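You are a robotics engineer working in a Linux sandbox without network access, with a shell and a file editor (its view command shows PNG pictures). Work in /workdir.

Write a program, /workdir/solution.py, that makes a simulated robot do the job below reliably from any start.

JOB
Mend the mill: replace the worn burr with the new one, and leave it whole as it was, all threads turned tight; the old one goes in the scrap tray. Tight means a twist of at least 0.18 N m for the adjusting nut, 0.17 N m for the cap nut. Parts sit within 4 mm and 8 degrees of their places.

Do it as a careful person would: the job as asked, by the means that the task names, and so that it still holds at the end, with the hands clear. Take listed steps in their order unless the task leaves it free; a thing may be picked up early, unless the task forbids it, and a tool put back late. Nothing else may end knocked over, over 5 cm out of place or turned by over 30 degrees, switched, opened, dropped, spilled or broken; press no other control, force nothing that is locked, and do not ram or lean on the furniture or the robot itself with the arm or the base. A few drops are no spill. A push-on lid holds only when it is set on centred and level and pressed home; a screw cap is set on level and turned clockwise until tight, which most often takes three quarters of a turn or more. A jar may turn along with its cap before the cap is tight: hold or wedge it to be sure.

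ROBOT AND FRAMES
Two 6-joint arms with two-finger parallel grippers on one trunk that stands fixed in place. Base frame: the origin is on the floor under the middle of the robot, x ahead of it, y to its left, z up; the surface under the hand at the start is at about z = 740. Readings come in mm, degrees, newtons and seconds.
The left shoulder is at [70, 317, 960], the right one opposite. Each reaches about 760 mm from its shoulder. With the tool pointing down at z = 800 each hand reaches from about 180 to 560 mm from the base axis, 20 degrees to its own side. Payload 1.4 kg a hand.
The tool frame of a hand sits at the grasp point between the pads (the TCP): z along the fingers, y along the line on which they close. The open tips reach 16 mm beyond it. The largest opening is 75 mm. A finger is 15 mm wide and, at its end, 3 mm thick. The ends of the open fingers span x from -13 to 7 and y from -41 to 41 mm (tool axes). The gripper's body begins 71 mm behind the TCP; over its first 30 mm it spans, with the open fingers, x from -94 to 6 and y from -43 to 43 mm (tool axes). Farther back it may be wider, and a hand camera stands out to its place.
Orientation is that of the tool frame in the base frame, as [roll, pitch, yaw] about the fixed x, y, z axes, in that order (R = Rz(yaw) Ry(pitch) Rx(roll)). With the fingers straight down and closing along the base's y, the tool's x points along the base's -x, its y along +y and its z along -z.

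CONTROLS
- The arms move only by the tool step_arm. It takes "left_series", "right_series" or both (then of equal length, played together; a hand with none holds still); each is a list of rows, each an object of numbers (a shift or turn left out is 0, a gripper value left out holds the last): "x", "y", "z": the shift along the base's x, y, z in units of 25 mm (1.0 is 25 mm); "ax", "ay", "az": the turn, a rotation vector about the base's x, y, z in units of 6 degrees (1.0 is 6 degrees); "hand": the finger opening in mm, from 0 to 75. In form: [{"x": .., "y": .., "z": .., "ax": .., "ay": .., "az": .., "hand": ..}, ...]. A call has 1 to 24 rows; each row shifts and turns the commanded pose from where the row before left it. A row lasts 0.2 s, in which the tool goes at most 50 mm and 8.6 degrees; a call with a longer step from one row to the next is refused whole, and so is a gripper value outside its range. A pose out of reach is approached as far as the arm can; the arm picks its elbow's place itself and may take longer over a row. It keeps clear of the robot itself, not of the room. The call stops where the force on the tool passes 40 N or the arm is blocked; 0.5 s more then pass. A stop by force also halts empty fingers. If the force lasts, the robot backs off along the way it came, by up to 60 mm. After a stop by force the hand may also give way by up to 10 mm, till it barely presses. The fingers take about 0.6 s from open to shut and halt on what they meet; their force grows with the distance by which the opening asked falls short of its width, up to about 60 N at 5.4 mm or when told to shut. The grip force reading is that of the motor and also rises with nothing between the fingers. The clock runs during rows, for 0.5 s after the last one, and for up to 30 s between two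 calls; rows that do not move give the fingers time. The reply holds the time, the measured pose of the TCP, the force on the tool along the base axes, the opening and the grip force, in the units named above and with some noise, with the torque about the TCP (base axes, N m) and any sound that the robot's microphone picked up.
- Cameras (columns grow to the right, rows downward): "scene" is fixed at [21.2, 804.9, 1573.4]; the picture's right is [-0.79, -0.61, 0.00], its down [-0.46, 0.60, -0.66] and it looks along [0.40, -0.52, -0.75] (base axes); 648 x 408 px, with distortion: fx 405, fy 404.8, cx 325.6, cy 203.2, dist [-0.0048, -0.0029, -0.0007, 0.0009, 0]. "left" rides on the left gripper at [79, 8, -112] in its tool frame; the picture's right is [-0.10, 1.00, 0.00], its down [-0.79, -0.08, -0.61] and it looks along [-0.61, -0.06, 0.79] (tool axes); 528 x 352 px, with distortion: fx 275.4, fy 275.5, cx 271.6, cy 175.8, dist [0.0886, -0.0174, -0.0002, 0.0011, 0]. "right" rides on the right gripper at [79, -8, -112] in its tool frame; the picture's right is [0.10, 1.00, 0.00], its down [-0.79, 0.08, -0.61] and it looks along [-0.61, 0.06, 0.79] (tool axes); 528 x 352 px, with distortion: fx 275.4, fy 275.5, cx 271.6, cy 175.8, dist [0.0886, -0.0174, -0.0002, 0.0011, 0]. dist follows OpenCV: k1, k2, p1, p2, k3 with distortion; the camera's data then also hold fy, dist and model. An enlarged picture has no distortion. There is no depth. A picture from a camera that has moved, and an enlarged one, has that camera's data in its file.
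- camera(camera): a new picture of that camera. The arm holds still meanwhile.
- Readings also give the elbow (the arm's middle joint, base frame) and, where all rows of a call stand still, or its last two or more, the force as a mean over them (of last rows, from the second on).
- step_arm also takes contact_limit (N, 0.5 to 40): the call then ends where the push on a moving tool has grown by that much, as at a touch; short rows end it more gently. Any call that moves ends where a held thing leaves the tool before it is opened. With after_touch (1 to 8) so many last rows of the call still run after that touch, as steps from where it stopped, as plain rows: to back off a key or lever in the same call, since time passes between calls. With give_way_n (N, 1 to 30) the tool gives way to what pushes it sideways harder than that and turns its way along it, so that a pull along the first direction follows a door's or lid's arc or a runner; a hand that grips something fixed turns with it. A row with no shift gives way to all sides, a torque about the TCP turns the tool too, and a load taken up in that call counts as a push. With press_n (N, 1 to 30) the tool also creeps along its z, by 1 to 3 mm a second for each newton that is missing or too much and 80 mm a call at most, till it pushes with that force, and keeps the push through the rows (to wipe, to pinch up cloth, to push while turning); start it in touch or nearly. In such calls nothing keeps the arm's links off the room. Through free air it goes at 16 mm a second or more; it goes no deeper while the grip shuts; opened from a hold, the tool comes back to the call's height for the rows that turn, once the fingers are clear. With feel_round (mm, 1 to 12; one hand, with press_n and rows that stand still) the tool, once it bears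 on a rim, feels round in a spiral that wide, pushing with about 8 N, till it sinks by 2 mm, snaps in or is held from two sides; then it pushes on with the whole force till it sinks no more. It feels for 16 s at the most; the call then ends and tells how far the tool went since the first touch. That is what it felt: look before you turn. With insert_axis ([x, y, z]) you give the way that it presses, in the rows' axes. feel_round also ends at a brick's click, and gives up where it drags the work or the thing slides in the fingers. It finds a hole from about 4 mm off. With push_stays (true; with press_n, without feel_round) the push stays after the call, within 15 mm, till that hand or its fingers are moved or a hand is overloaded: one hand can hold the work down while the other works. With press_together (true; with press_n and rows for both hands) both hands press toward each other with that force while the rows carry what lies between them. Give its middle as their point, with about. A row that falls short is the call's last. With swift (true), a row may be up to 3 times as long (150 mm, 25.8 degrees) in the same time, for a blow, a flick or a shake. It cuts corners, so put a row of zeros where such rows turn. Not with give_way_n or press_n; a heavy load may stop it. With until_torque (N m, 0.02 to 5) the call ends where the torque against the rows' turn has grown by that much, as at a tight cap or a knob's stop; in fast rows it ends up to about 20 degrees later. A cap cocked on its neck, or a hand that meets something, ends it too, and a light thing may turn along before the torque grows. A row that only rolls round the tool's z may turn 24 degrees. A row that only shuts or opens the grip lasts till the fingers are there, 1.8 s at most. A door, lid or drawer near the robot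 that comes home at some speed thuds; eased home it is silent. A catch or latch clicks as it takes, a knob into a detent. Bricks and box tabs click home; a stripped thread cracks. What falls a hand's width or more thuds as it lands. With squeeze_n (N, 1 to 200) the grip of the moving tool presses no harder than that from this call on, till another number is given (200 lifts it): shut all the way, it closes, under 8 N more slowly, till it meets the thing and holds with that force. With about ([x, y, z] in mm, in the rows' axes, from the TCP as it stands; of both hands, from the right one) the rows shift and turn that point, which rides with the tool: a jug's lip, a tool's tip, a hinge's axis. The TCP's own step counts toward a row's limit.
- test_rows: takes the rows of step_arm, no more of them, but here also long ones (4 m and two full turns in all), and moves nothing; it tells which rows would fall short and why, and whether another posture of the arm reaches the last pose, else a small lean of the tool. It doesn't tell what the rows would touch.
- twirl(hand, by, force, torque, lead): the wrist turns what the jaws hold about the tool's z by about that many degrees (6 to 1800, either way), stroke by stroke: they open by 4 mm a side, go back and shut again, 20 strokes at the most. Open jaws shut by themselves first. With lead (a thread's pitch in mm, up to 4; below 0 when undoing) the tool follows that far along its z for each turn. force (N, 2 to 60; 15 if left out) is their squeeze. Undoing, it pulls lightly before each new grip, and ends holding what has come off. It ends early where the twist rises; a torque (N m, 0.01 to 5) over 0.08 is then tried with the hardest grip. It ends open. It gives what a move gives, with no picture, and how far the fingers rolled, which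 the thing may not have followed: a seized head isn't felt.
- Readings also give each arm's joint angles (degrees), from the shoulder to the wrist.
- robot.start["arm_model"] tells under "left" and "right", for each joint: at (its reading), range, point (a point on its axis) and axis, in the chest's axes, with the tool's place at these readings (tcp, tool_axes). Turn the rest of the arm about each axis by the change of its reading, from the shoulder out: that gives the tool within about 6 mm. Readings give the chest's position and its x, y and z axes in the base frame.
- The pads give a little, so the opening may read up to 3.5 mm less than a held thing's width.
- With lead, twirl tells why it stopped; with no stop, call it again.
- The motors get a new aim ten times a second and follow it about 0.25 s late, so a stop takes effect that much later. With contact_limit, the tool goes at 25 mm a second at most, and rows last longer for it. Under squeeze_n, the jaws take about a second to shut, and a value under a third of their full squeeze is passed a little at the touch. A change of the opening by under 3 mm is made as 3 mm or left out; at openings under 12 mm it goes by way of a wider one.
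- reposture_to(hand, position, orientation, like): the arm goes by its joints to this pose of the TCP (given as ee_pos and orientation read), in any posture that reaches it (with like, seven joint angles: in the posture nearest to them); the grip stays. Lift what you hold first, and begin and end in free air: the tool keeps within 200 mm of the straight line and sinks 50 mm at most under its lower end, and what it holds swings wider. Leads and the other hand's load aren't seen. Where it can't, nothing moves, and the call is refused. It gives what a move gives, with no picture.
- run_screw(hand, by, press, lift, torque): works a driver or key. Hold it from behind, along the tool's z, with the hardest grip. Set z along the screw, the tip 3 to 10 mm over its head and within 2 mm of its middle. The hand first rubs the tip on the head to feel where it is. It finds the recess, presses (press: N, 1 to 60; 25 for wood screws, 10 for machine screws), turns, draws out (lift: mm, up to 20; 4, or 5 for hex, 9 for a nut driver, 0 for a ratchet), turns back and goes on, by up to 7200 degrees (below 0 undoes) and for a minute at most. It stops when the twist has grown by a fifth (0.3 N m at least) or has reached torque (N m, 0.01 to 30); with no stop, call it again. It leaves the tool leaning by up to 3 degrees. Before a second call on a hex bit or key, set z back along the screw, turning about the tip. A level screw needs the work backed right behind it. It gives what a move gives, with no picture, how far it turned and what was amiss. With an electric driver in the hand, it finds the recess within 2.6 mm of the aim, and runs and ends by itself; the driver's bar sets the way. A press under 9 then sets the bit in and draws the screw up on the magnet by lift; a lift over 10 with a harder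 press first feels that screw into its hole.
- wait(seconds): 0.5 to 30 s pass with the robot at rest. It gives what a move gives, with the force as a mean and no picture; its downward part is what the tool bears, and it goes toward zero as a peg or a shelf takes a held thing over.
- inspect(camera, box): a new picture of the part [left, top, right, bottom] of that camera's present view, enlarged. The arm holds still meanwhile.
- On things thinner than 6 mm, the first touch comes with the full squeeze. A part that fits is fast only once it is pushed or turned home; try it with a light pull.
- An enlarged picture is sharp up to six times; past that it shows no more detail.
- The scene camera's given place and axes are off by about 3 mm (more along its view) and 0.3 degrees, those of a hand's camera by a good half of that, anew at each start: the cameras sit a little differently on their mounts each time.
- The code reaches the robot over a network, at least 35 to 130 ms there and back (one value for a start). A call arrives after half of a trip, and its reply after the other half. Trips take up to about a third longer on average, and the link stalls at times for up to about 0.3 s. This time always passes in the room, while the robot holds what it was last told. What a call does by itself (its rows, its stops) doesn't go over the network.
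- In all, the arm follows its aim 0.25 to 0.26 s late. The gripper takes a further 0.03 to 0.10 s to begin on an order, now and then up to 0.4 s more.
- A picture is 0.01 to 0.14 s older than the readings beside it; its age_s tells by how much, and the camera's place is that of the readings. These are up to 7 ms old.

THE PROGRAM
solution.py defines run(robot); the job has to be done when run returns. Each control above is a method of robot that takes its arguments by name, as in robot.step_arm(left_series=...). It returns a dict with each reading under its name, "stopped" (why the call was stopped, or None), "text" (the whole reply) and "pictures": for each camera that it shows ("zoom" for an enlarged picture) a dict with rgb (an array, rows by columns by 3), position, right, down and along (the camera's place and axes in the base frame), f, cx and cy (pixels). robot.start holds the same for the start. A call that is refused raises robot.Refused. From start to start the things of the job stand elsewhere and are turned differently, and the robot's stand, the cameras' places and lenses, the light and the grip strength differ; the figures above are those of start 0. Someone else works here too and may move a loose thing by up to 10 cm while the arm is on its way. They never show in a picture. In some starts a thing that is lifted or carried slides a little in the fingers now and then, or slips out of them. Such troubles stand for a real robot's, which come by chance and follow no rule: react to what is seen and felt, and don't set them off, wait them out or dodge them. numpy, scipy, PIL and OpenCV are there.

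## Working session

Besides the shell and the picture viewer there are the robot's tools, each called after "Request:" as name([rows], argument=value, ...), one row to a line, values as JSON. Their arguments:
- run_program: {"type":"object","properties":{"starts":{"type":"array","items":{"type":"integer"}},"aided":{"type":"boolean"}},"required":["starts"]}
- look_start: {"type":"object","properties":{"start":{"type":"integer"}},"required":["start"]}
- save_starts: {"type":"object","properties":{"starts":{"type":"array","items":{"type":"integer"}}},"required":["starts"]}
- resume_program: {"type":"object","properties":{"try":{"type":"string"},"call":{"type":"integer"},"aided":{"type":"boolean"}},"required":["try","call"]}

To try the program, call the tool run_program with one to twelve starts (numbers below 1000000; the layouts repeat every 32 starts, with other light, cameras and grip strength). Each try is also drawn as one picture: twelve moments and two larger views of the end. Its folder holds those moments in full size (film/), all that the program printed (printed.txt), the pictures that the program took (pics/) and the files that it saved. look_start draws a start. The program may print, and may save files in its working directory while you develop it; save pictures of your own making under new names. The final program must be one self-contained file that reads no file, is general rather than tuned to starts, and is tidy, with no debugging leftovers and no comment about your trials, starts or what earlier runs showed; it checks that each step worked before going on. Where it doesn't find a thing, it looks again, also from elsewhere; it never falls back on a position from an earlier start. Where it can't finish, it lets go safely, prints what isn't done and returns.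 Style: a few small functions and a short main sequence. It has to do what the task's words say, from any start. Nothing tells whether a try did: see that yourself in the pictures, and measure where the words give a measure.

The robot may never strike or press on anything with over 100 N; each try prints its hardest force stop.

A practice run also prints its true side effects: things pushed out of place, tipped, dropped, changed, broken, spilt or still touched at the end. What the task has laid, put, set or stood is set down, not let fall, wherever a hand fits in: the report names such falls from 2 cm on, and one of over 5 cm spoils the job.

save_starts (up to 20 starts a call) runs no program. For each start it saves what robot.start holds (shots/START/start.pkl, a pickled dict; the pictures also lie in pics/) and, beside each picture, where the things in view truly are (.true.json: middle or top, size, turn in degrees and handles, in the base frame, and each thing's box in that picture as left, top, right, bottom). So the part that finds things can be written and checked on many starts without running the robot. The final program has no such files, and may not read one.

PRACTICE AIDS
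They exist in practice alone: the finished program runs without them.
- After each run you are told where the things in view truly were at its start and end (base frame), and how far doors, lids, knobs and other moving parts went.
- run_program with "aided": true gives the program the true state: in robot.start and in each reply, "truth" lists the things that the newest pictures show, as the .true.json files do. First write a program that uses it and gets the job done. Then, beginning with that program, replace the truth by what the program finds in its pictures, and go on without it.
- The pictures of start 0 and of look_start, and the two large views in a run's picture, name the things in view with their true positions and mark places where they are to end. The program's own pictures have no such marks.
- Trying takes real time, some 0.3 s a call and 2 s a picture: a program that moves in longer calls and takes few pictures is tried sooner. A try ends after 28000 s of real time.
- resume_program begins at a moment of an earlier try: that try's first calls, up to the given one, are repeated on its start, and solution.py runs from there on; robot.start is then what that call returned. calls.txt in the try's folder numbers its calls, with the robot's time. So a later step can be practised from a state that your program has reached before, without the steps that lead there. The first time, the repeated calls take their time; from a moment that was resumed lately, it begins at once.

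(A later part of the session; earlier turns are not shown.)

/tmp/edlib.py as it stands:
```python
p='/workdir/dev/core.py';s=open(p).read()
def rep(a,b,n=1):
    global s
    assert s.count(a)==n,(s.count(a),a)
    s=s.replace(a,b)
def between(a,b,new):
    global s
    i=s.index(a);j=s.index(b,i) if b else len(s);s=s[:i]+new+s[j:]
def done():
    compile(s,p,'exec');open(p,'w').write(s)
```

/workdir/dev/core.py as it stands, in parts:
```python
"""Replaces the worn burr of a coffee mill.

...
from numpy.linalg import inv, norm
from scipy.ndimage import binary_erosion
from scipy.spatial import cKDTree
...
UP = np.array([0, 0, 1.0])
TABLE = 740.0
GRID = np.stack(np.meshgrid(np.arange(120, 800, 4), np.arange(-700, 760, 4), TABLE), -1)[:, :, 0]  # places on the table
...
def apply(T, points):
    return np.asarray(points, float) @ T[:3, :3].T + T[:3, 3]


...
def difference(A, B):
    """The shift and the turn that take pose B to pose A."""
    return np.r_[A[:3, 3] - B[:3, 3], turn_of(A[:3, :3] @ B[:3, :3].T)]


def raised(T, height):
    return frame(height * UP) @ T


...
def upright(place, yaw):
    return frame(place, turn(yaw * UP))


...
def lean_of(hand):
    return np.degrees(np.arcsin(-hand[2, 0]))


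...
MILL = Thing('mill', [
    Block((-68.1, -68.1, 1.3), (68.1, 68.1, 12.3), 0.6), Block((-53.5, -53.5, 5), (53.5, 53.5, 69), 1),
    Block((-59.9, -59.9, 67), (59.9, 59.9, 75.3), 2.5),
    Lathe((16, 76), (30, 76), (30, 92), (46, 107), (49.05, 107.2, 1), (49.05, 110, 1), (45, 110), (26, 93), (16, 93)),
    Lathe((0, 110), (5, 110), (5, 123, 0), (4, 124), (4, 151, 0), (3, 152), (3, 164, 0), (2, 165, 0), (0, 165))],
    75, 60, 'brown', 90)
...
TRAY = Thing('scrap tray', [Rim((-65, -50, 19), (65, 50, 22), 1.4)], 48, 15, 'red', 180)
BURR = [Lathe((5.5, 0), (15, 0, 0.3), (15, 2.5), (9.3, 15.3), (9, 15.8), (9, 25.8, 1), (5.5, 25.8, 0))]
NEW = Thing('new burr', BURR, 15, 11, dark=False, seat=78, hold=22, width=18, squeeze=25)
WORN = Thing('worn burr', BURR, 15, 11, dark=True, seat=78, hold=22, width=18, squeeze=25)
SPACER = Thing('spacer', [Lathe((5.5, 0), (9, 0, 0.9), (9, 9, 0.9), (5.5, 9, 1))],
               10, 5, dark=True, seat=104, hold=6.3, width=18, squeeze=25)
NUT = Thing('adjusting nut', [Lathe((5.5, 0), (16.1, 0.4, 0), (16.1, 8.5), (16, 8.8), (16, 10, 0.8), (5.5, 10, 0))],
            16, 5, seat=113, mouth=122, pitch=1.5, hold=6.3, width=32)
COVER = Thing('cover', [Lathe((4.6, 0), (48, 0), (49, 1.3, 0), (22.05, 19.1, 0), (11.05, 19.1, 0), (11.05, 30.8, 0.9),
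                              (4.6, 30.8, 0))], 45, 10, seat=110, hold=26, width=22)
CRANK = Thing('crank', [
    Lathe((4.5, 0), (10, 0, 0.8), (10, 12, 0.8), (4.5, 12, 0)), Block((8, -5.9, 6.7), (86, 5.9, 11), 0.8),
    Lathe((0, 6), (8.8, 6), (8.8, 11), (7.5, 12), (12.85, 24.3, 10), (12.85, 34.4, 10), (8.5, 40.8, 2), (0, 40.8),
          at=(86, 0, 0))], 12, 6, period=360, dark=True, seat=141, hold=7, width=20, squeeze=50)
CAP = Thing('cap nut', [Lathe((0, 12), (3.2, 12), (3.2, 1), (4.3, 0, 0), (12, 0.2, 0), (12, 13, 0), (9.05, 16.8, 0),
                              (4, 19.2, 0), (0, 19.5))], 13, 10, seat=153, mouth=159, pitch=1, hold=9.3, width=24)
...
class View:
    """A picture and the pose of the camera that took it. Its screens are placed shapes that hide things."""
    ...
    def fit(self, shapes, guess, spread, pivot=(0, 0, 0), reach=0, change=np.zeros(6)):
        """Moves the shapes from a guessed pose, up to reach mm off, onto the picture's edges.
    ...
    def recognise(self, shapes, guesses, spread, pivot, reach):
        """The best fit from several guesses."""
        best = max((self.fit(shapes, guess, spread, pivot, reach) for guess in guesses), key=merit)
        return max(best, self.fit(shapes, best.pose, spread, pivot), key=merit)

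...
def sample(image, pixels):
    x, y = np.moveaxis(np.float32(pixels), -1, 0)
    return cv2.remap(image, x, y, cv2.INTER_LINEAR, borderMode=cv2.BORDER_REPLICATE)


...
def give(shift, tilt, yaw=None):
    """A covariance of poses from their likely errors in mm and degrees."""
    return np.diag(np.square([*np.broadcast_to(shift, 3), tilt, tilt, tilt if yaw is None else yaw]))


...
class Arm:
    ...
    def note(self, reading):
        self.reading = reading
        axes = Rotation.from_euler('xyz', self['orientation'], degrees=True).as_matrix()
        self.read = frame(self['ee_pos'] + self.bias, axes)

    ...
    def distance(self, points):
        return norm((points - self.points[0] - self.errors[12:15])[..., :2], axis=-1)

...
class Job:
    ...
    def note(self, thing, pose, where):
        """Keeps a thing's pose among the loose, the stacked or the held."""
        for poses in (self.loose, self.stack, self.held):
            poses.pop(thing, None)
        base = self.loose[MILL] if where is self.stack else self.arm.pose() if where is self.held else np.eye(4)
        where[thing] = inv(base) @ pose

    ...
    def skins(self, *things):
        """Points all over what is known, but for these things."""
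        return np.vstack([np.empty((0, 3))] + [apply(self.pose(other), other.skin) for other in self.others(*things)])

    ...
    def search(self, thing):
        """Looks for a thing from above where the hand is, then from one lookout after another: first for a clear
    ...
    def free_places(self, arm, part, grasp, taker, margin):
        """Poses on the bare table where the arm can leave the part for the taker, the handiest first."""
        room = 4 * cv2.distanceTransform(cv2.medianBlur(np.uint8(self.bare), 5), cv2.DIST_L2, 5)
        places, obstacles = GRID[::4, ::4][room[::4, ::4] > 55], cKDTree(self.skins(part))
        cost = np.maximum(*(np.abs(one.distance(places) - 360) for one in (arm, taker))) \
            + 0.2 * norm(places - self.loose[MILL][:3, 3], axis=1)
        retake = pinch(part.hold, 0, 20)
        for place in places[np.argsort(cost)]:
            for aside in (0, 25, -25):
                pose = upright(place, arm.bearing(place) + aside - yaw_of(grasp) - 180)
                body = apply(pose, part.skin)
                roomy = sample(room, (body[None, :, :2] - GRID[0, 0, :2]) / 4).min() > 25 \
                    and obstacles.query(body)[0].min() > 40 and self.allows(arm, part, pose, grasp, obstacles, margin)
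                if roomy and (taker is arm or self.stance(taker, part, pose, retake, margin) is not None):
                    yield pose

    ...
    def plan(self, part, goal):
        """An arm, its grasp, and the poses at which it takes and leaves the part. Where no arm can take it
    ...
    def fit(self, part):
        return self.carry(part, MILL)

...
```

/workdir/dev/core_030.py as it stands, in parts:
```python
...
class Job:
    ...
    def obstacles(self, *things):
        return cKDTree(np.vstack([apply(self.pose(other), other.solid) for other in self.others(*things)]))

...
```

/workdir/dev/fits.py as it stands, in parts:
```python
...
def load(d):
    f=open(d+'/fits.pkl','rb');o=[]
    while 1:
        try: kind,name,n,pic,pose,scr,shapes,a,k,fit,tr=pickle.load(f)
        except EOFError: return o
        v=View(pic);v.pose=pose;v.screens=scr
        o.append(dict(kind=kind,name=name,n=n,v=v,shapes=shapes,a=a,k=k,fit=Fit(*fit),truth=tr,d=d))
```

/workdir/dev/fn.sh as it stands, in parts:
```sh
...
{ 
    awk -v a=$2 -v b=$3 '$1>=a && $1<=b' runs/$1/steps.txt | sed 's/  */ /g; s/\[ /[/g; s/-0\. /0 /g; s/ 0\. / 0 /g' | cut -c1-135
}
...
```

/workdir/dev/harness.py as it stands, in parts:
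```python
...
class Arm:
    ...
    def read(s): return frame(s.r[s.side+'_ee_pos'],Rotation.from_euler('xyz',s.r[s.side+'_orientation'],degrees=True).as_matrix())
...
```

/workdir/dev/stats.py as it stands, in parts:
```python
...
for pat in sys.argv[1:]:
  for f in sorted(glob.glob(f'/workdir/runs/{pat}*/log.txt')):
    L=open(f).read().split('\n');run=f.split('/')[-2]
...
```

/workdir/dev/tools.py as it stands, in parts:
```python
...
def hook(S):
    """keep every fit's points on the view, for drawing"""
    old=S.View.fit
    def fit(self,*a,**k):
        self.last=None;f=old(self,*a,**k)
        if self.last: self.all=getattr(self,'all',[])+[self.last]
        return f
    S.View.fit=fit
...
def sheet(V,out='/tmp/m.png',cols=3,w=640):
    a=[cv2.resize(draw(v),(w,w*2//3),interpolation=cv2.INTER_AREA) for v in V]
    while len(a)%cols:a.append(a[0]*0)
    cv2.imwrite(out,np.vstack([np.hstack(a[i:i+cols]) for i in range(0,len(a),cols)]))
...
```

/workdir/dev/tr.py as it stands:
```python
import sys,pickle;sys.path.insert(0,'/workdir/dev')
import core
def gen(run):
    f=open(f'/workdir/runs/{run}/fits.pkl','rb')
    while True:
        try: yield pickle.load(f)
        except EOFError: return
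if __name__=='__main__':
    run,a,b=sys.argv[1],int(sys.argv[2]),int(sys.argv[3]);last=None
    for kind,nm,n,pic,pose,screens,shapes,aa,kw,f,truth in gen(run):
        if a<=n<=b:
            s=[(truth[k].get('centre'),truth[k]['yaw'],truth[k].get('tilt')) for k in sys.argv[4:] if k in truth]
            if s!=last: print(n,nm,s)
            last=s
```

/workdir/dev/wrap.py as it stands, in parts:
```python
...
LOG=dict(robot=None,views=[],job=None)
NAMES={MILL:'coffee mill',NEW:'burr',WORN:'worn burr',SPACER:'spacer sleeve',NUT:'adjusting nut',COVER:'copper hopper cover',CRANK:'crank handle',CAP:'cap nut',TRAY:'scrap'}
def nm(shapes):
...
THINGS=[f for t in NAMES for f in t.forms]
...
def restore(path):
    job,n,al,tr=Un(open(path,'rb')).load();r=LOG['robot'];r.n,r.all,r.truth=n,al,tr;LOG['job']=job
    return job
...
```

```bash
cd /workdir; cat > /tmp/s1.py <<'EOF'
import sys,glob,os,re;sys.path.insert(0,'/workdir/dev')
from tr import *;import numpy as np
N={'cap nut':'cap nut','crank':'crank handle','cover':'copper hopper cover','adjusting nut':'adjusting nut','spacer':'spacer sleeve','worn burr':'worn burr','new burr':'burr'}
for run in sorted(glob.glob('/workdir/runs/03[0-7]_*')):
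    if not os.path.exists(run+'/log.txt'): continue
    lines=open(run+'/log.txt').read().split('\n');ev=[]
    for i,l in enumerate(lines):
        if 'left the tool' in l and 'STOP' in l:
            m=next((re.match(r'#(\d+) t\d+\s+recover (.*)',x) for x in lines[i:i+4] if re.match(r'#(\d+) t\d+\s+recover (.*)',x)),None)
            prev=[x for x in lines[max(0,i-6):i] if 'see' not in x][-1]
            if m: ev.append((int(m[1]),m[2],re.sub(r'\s+',' ',prev)[:50],l[18:32]))
    if not ev: continue
    try: T=[(n,truth) for kind,nm,n,pic,pose,screens,shapes,a,k,f,truth in gen(os.path.basename(run))]
    except Exception as e: continue
    steps={int(l.split()[0]):l for l in open(run+'/steps.txt')}
    for n,p,prev,row in ev:
        k=N.get(p)
        b=[t[k] for m,t in T if m<=n and k in t];a=[t[k] for m,t in T if n+12<m<n+45 and k in t]
        v=re.findall(r'\[([^\]]*)\]',steps.get(n,''))
        print(os.path.basename(run),p,'|',prev.split(' ',2)[2][:22],'|',row,'| rows',steps.get(n,'    ').split()[3:4],np.array(v[0].split(),float)[:3].round() if v else '',np.array(v[1].split(),float).round() if v else '', b and b[-1]['centre'],a and (a[0]['centre'],a[0]['tilt']))
EOF
python3 /tmp/s1.py 2>&1 | sed 's/\.0,/,/g;s/\.0]/]/g;s/  */ /g' | cut -c1-200
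```

```text
030_start17 cap nut | set_down cap nut [424. | row 7 (left h | rows ['8'] [ -0. 2. -177.] [416. 202. 853.] [532, 166, 930] ([449, 186, 750], 180)
031_start0 cover None | set_down cover [376. 5 | row 3 (left h | rows ['3'] [ 0. -0. -21.] [346. 505. 805.] [] []
031_start17 cover None | slide cover [535.6 119 | row 4 (left h | rows ['4'] [ 0. 0. 10.] [532. 166. 926.] [] []
031_start3 crank mill | put_on crank [464.7 92 | row 1 (left h | rows ['5'] [ -1. -0. 188.] [402. 293. 799.] [] []
031_start3 cap nut mill | put_on cap nut [464.7 | row 1 (left h | rows ['5'] [ -1. 0. 180.] [405. 232. 806.] [] []
031_start3 cap nut mill | => True | row 1 (left h | rows ['1'] [-0. -0. -0.] [374. 229. 980.] [] []
035_start69 adjusting nut | draw_up adjusting nut | row 7 (left h | rows ['7'] [-0. -0. 40.] [371. 108. 796.] [375, 116, 745] ([375, 121, 745], 0)
035_start72 worn burr | slide worn burr [425.1 | row 3 (left h | rows ['3'] [-0. -0. 6.] [416. 44. 871.] [418, 48, 831] ([418, 48, 831], 0)
035_start87 cover | set_down cover [408. 4 | row 6 (left h | rows ['7'] [-86. 250. -2.] [402. 411. 978.] [470, 211, 937] ([422, 362, 758], 3)
036_start84 cap nut | draw_up cap nut | row 7 (right | rows ['7'] [-0. -0. 40.] [ 394. -245. 798.] [397, -242, 750] ([368, -168, 750], 0)
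037_start103 adjusting nut | slide adjusting nut [3 | row 4 (left h | rows ['4'] [ 0. -0. 10.] [367. 76. 918.] [369, 86, 865] ([369, 86, 867], 0)
037_start103 cover | put_on cover [375.7 74 | row 4 (left h | rows ['5'] [ -1. -0. 166.] [416. 382. 925.] [413, 378, 789] ([416, 379, 755], 0)
037_start104 cap nut | draw_up cap nut | row 7 (left h | rows ['7'] [-0. 0. 40.] [414. 214. 800.] [416, 214, 750] ([396, 192, 750], 180)
037_start104 cap nut | draw_up fallen cap nut | row 7 (left h | rows ['7'] [ 0. 0. 40.] [419. 151. 805.] [425, 149, 750] ([419, 148, 750], 180)
037_start106 cover | slide cover [360. 484. | row 2 (left h | rows ['2'] [ 0. -0. -5.] [360. 458. 793.] [363, 468, 793] ([363, 465, 755], 0)
```

```bash
cd /workdir; cat > /tmp/p3.py <<'EOF'
import sys,os,glob,re;sys.path.insert(0,'/workdir/dev');os.chdir('/tmp')
from wrap import *
import wrap as W
class R:
    n=0;all=0;t=0;truth={}
    def test_rows(s,**k): return {}
LOG['robot']=R()
THINGS[:]=[f for f in THINGS if f not in CAP.forms[2:4]]
ims=[]
for run in sorted(glob.glob('/workdir/runs/03[56]_*'))[::2]:
    ck=re.search(r'CHECKPOINT (\d+) remove cap',open(run+'/log.txt').read())[1]
    j=restore(f'{run}/ck{ck}.pkl');j.variant=0;j.use=lambda a:None
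    for arm in j.arms: arm.spares_robot=lambda p:True
    room=4*cv2.distanceTransform(cv2.medianBlur(np.uint8(j.bare),5),cv2.DIST_L2,5);out=[]
    for part in (CAP,CRANK,COVER,NUT,SPACER,WORN):
        arm,g,src,tg,reached=j.plan(part,TRAY if part is WORN else None);j.note(part,tg,j.loose)
        if reached is None: out.append('%d/%d/%d'%(sample(room,(tg[None,None,:2,3]-GRID[0,0,:2])/4)[0,0],norm((tg-j.loose[MILL])[:2,3]),arm.distance(tg[:3,3])))
    im=np.uint8(j.bare)[...,None]*np.uint8([60,110,60])
    for t in j.loose:
        p=np.int32((apply(j.loose[t],t.skin)[:,:2]-GRID[0,0,:2])/4);p=p[(p>=0).all(1)&(p<j.bare.shape[::-1]).all(1)];im[p[:,1],p[:,0]]=(255,255,255) if t not in(MILL,TRAY) else (40,90,200)
    ims.append(np.ascontiguousarray(im.transpose(1,0,2)[::-1,::-1]))
    del j.loose[WORN];r=[]
    for part in (NEW,SPACER,NUT,COVER,CRANK,CAP):
        arm,g,src,tg,reached=j.plan(part,MILL);r.append('%d%s'%(round(lean_of(g)),'' if reached else '!'));j.note(part,raised(j.loose[MILL],part.seat),j.stack)
    print(os.path.basename(run),*out,'|',*r,flush=True)
cv2.imwrite('/tmp/m.png',np.vstack([np.hstack(ims[i:i+4]) for i in range(0,12,4)]))
EOF
python3 /tmp/p3.py; cp /tmp/m.png /tmp/m0.png
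cat > /tmp/e1.py <<'EOF'
exec(open('/tmp/edlib.py').read())
between('''        places, obstacles = GRID[::4, ::4]''','''        retake = ''','''        places, obstacles = GRID[::4, ::4][room[::4, ::4] > 55], cKDTree(self.skins(part))
        clearance = np.minimum(room[::4, ::4][room[::4, ::4] > 55], obstacles.query(places + 10 * UP)[0] + 20)
        cost = np.maximum(*(np.abs(one.distance(places) - 360) for one in (arm, taker))) \\
            + 0.2 * norm(places - self.loose[MILL][:3, 3], axis=1) + 1.5 * np.maximum(125 - clearance, 0)
''')
done()
EOF
python3 /tmp/e1.py; python3 /tmp/p3.py; python3 -c "
import cv2,numpy as np;cv2.imwrite('/tmp/m.png',np.vstack([cv2.imread('/tmp/m0.png'),cv2.imread('/tmp/m.png')]))"
```

```text
035_start65 98/165/357 95/171/358 80/263/378 80/242/360 80/160/311 | 15 15 15 15 15 15
035_start70 67/139/360 133/204/363 196/299/366 164/396/363 61/143/400 64/127/465 | 15 15 15 15 15 15
035_start72 83/148/356 94/158/362 188/255/364 68/142/313 228/350/360 76/188/403 | 20 15 15 15 15 15
035_start77 80/154/354 78/153/367 177/248/359 60/225/362 63/145/325 60/292/373 | 15 15 15 15 15 15
035_start82 123/186/364 56/252/360 78/299/355 75/151/393 66/130/309 | 15 15 15 15 15 15
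035_start85 69/136/360 60/131/357 162/233/356 84/209/363 120/320/358 68/288/416 | 15 15 15 15 15 15
036_start114 61/130/354 93/158/353 145/218/360 84/220/357 152/295/355 | 15 15 15 15 15 5
036_start71 72/150/365 136/211/357 184/317/356 64/150/416 76/139/303 68/133/465 | 15 15 15 15 15 15
036_start84 71/164/356 91/389/364 78/497/360 65/244/353 63/308/364 | 15 15 15 15 15 15
036_start89 87/152/359 87/155/360 183/251/361 124/235/356 72/303/356 167/247/423 | 15! 15 15 15 15 15
036_start92 56/147/361 56/154/350 156/241/363 152/329/357 57/213/326 | 15 15 15 15 15 15
036_start94 69/149/358 83/154/360 168/247/353 84/209/364 71/138/328 55/148/427 | 15 15 15 15 15 15
035_start65 111/178/363 106/184/364 128/273/435 80/255/369 80/147/327 | 15 15 15 15 15 15
035_start70 133/204/363 180/331/357 132/446/359 76/159/324 196/267/362 64/153/413 | 15 15 15 15 15 15
035_start72 126/190/354 228/350/360 180/465/362 83/148/356 204/271/364 92/184/425 | 20 15 15 15 15 15
035_start77 126/198/368 208/314/364 99/175/351 148/426/361 74/156/336 60/269/368 | 15 15 15 15 15 15
035_start82 123/186/364 123/334/354 95/423/389 75/151/393 72/246/369 | 15 15 15 15 15 15
035_start85 132/200/359 111/181/374 120/320/358 72/139/376 59/125/370 84/252/399 | 15 15 15 15 15 15
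036_start114 145/218/360 116/194/365 136/328/362 77/145/356 72/139/354 | 15 15 15 15 15 15
036_start71 136/211/357 184/333/361 122/443/359 72/141/334 200/273/361 80/158/439 | 15 15 15 15 15 15
036_start84 81/180/354 121/439/376 120/540/407 78/261/371 81/373/357 | 15 15 15 15 15 15
036_start89 135/201/357 142/212/358 159/330/358 80/144/353 75/138/356 88/292/367 | 15! 15 15 15 15 15
036_start92 140/225/356 152/329/357 129/218/450 91/409/366 73/161/349 | 15 15 15 15 15 15
036_start94 123/200/353 224/310/362 100/189/361 176/429/362 78/145/348 100/260/468 | 15 15 15 15 15 15
```

View /tmp/m.png

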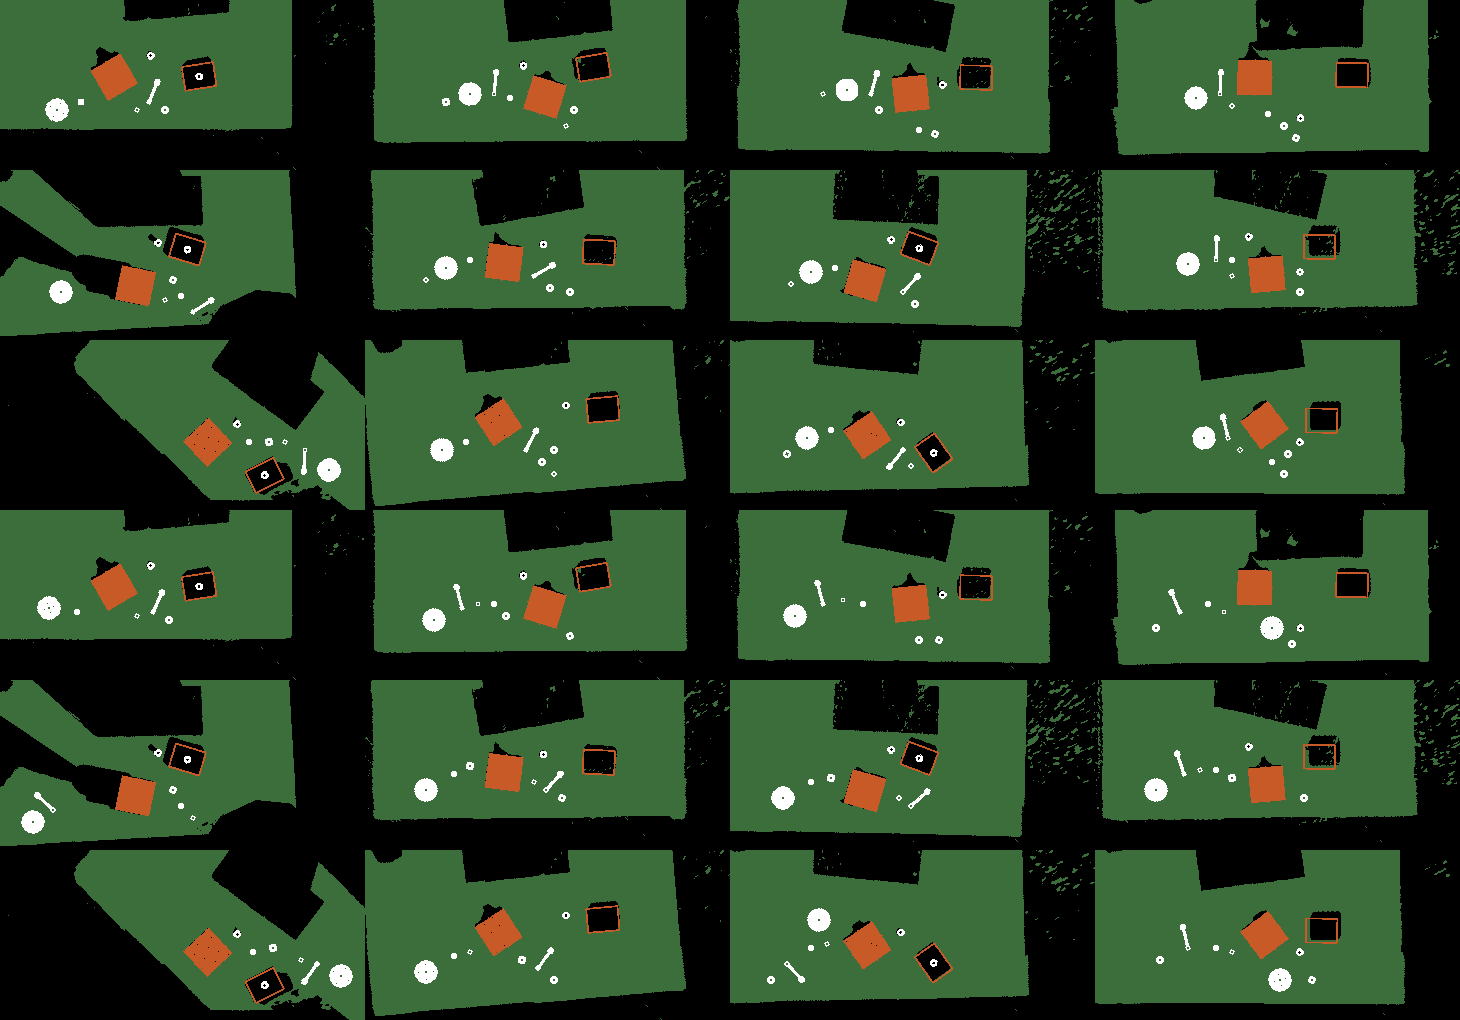

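```bash
cd /workdir; cat > /tmp/e1.py <<'EOF'
exec(open('/tmp/edlib.py').read())
between('''        places, obstacles = GRID[::4, ::4]''','''        retake = ''','''        wide, obstacles = room[::4, ::4] > 55, cKDTree(self.skins(part))
        places = GRID[::4, ::4][wide]
        stretch = np.maximum(*(np.abs(one.distance(places) - 365) for one in (arm, taker)))
        cramp = np.maximum(130 - room[::4, ::4][wide], 0) + np.maximum(95 - obstacles.query(places + 10 * UP)[0], 0)
        cost = np.maximum(stretch / 4, 2 * stretch - 120) + cramp + norm(places - self.loose[MILL][:3, 3], axis=1) / 10
''')
rep('''"""Poses on the bare table where the arm can leave the part for the taker, the handiest first."""''',
    '''"""Poses on the bare table where the arm can leave the part for the taker; the handy and roomy ones first."""''')
done()
EOF
python3 /tmp/e1.py; python3 /tmp/p3.py
```

```text
035_start65 128/199/392 112/198/371 112/294/433 84/165/316 80/151/307 | 15 15 15 15 15 15
035_start70 133/204/363 196/315/369 148/429/364 161/262/425 132/272/298 78/153/435 | 15 15 15 15 15 15
035_start72 140/207/368 239/319/369 212/415/366 132/535/367 180/275/300 92/184/425 | 20 15 15 15 15 15
035_start77 142/213/369 208/329/370 148/426/361 112/184/329 160/276/297 76/253/342 | 15 15 15 15 15 15
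035_start82 123/186/364 129/350/365 96/454/417 112/247/421 93/275/298 | 15 15 15 15 15 15
035_start85 132/200/359 136/301/361 111/181/374 118/414/425 203/267/428 84/297/438 | 15 15 15 15 15 15
036_start114 139/206/370 122/189/375 168/295/368 123/426/421 103/188/435 | 15 15 15 15 15 15
036_start71 136/211/357 200/320/371 152/411/366 140/267/298 172/278/423 80/158/439 | 15 15 15 15 15 15
036_start84 133/455/385 131/556/420 87/213/368 68/356/365 105/637/434 | 15 15 15 15 15 15
036_start89 148/216/362 129/202/371 175/323/370 133/305/434 102/170/296 107/269/366 | 15! 15 15 15 15 15
036_start92 137/225/370 168/326/369 140/427/419 216/306/423 119/211/435 | 15 15 15 15 15 15
036_start94 133/212/368 224/325/366 176/429/362 100/173/371 119/185/298 100/228/426 | 15 15 15 15 15 15
```

View /tmp/m.png

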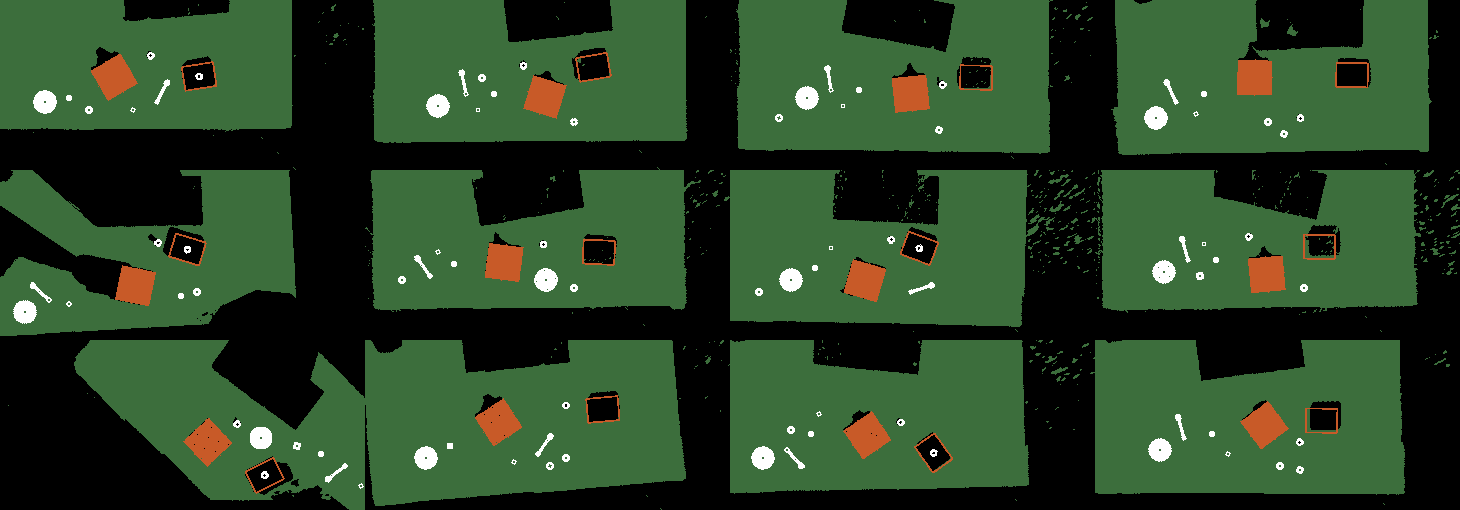

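```bash
cd /workdir; cat > /tmp/e1.py <<'EOF'
exec(open('/tmp/edlib.py').read())
rep('''        room = 4 * cv2.distanceTransform(cv2.medianBlur(np.uint8(self.bare), 5), cv2.DIST_L2, 5)
''','''        room = 4 * distance_transform_edt(np.pad(cv2.medianBlur(np.uint8(self.bare), 5), 1))[1:-1, 1:-1]
''')
rep('import binary_erosion','import binary_erosion, distance_transform_edt')
rep('''sample(room, (body''','''sample(np.float32(room), (body''')
done()
EOF
python3 /tmp/e1.py; python3 - <<'EOF'
import cv2,numpy as np
a=[cv2.imread(f'/workdir/runs/042_start{k}/film.png') for k in (200,201)]
cv2.imwrite('/tmp/m.png',np.vstack([a[0],a[1][600:]]))
EOF
```

```text
(no output)
```

View /tmp/m.png

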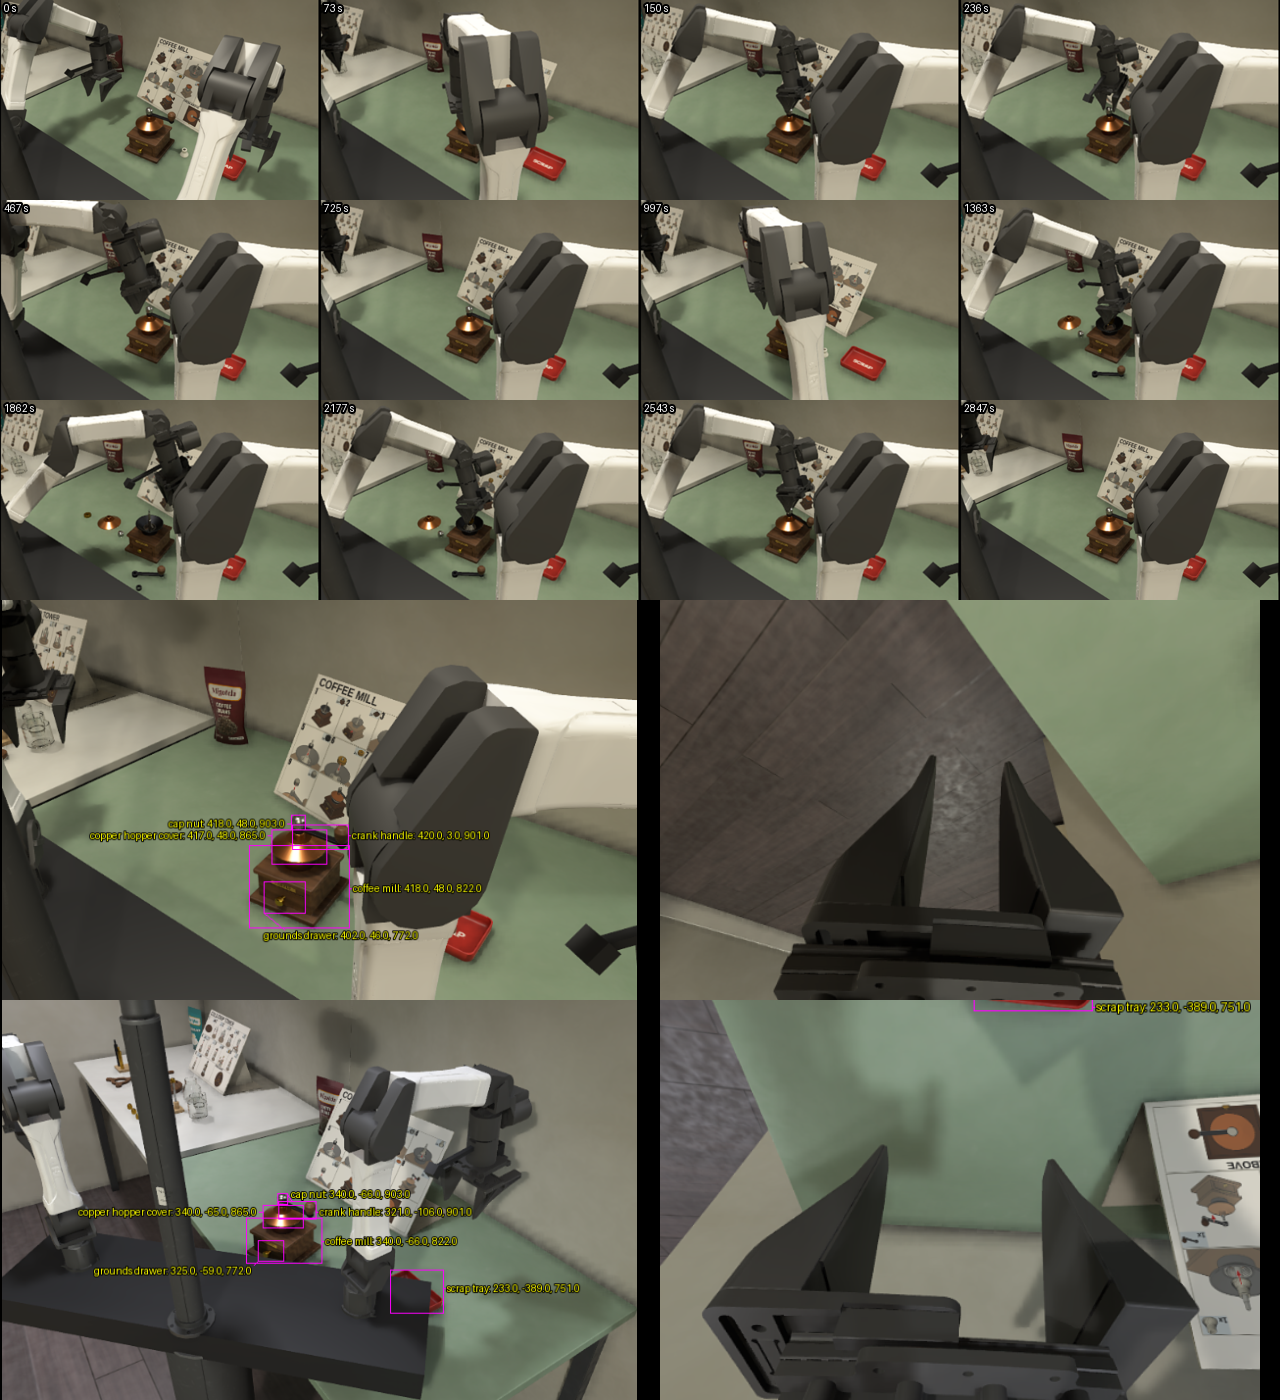

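```bash
cd /workdir; cat > dev/traypics.py <<'EOF'
import sys,glob,cv2,numpy as np
ims=[]
for run in sys.argv[1:]:
    fs=sorted(glob.glob(f'{run}/pics/*zoom.png'),key=lambda f:int(f.split('/')[-1].split('_')[0]));best=None
    for f in fs:
        a=cv2.imread(f);b=np.float32(a[::4,::4]);s=b.sum(-1)+15
        if (((b[...,2]-b[...,1])/s)>0.3).mean()>0.15: best=(f,a)
    a=cv2.resize(best[1],(300,200));cv2.putText(a,run.split('/')[-1]+' '+best[0].split('/')[-1][:-9],(4,16),0,.5,(0,255,255),1);ims.append(a)
while len(ims)%4: ims.append(ims[0]*0)
cv2.imwrite('/tmp/m.png',np.vstack([np.hstack(ims[i:i+4]) for i in range(0,len(ims),4)]))
EOF
python3 dev/traypics.py runs/042_start200 runs/042_start201 runs/042_start207 runs/042_start209
```

```text
(no output)
```

View /tmp/m.png

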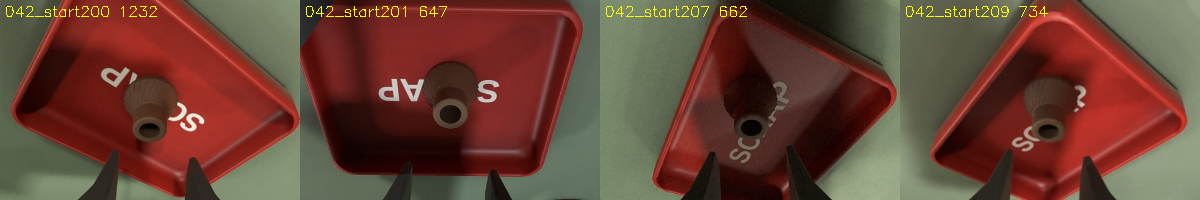

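```bash
cd /workdir; cat > /tmp/t2.py <<'EOF'
import sys,glob,json;sys.path.insert(0,'/workdir/dev')
import core,tools;from core import *;tools.hook(core)
TR={200:(490,-210,-90),201:(233,-389,-135),202:(361,1,2),203:(447,-19,-20),204:(590,-110,-90),205:(490,-260,-90),206:(524,-142,93),207:(272,-134,83),208:(440,-110,-90),209:(614,-93,169),210:(494,3,72),211:(382,-78,178)}
V=[]
for k,(x,y,yaw) in TR.items():
    fs=sorted(glob.glob(f'/workdir/runs/042_start{k}/pics/*zoom.png'),key=lambda f:int(f.split('/')[-1].split('_')[0]));c=[]
    for f in fs:
        a=cv2.imread(f);b=np.float32(a[::4,::4]);s=b.sum(-1)+15
        if (((b[...,2]-b[...,1])/s)>0.3).mean()>0.15: c.append((f,a))
    f,a=c[-3];p=json.load(open(f[:-3]+'json'));p['rgb']=a[...,::-1].copy();v=View(p)
    g=upright((x,y,TABLE),yaw);fit=v.recognise(TRAY.shapes,[g],give((15,15,4),1.5,5),TRAY.middle,30)
    v.all=[L for L in v.all][-1:];print(k,f[-14:],round(fit.quality,2),fit.count,tools.np.round(difference(fit.pose,g),1));V.append(v)
tools.sheet(V,cols=4,w=360)
EOF
python3 /tmp/t2.py
```

```text
200 /1219_zoom.png 0.9 279 [ 0.4  3.8  3.   2.5  0.  -3.6]
201 s/635_zoom.png 0.82 284 [ 5.1 -7.1  1.9  1.2 -1.5 -2.6]
202 s/657_zoom.png 0.85 261 [ 1.   9.9 -1.2  5.2  1.9 -0.7]
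203 s/667_zoom.png 0.91 253 [-1.8  0.   1.1 -1.   2.  -0.1]
204 /1437_zoom.png 0.95 161 [47.9 -9.3 -0.5 -1.6 -0.4  4.5]
205 s/685_zoom.png 0.68 222 [ 1.3  2.1  1.   2.9 -3.6 -0.3]
206 s/700_zoom.png 0.63 169 [ 4.   7.8 10.5  2.3 -3.8  0.4]
207 s/650_zoom.png 0.94 245 [-2.  -5.2 13.2 -0.9  0.4 -0.3]
208 s/757_zoom.png 0.85 239 [-3.  -4.   8.3 -1.9  0.   0.4]
209 s/721_zoom.png 0.74 239 [-0.8  1.7 -0.3 -1.  -2.   0.1]
210 s/642_zoom.png 0.73 240 [ 3.4  1.5 -1.6 -1.2  1.5 -2. ]
211 s/655_zoom.png 0.59 166 [ 1.  -4.   7.9 -2.6 -0.5 -0.4]
```

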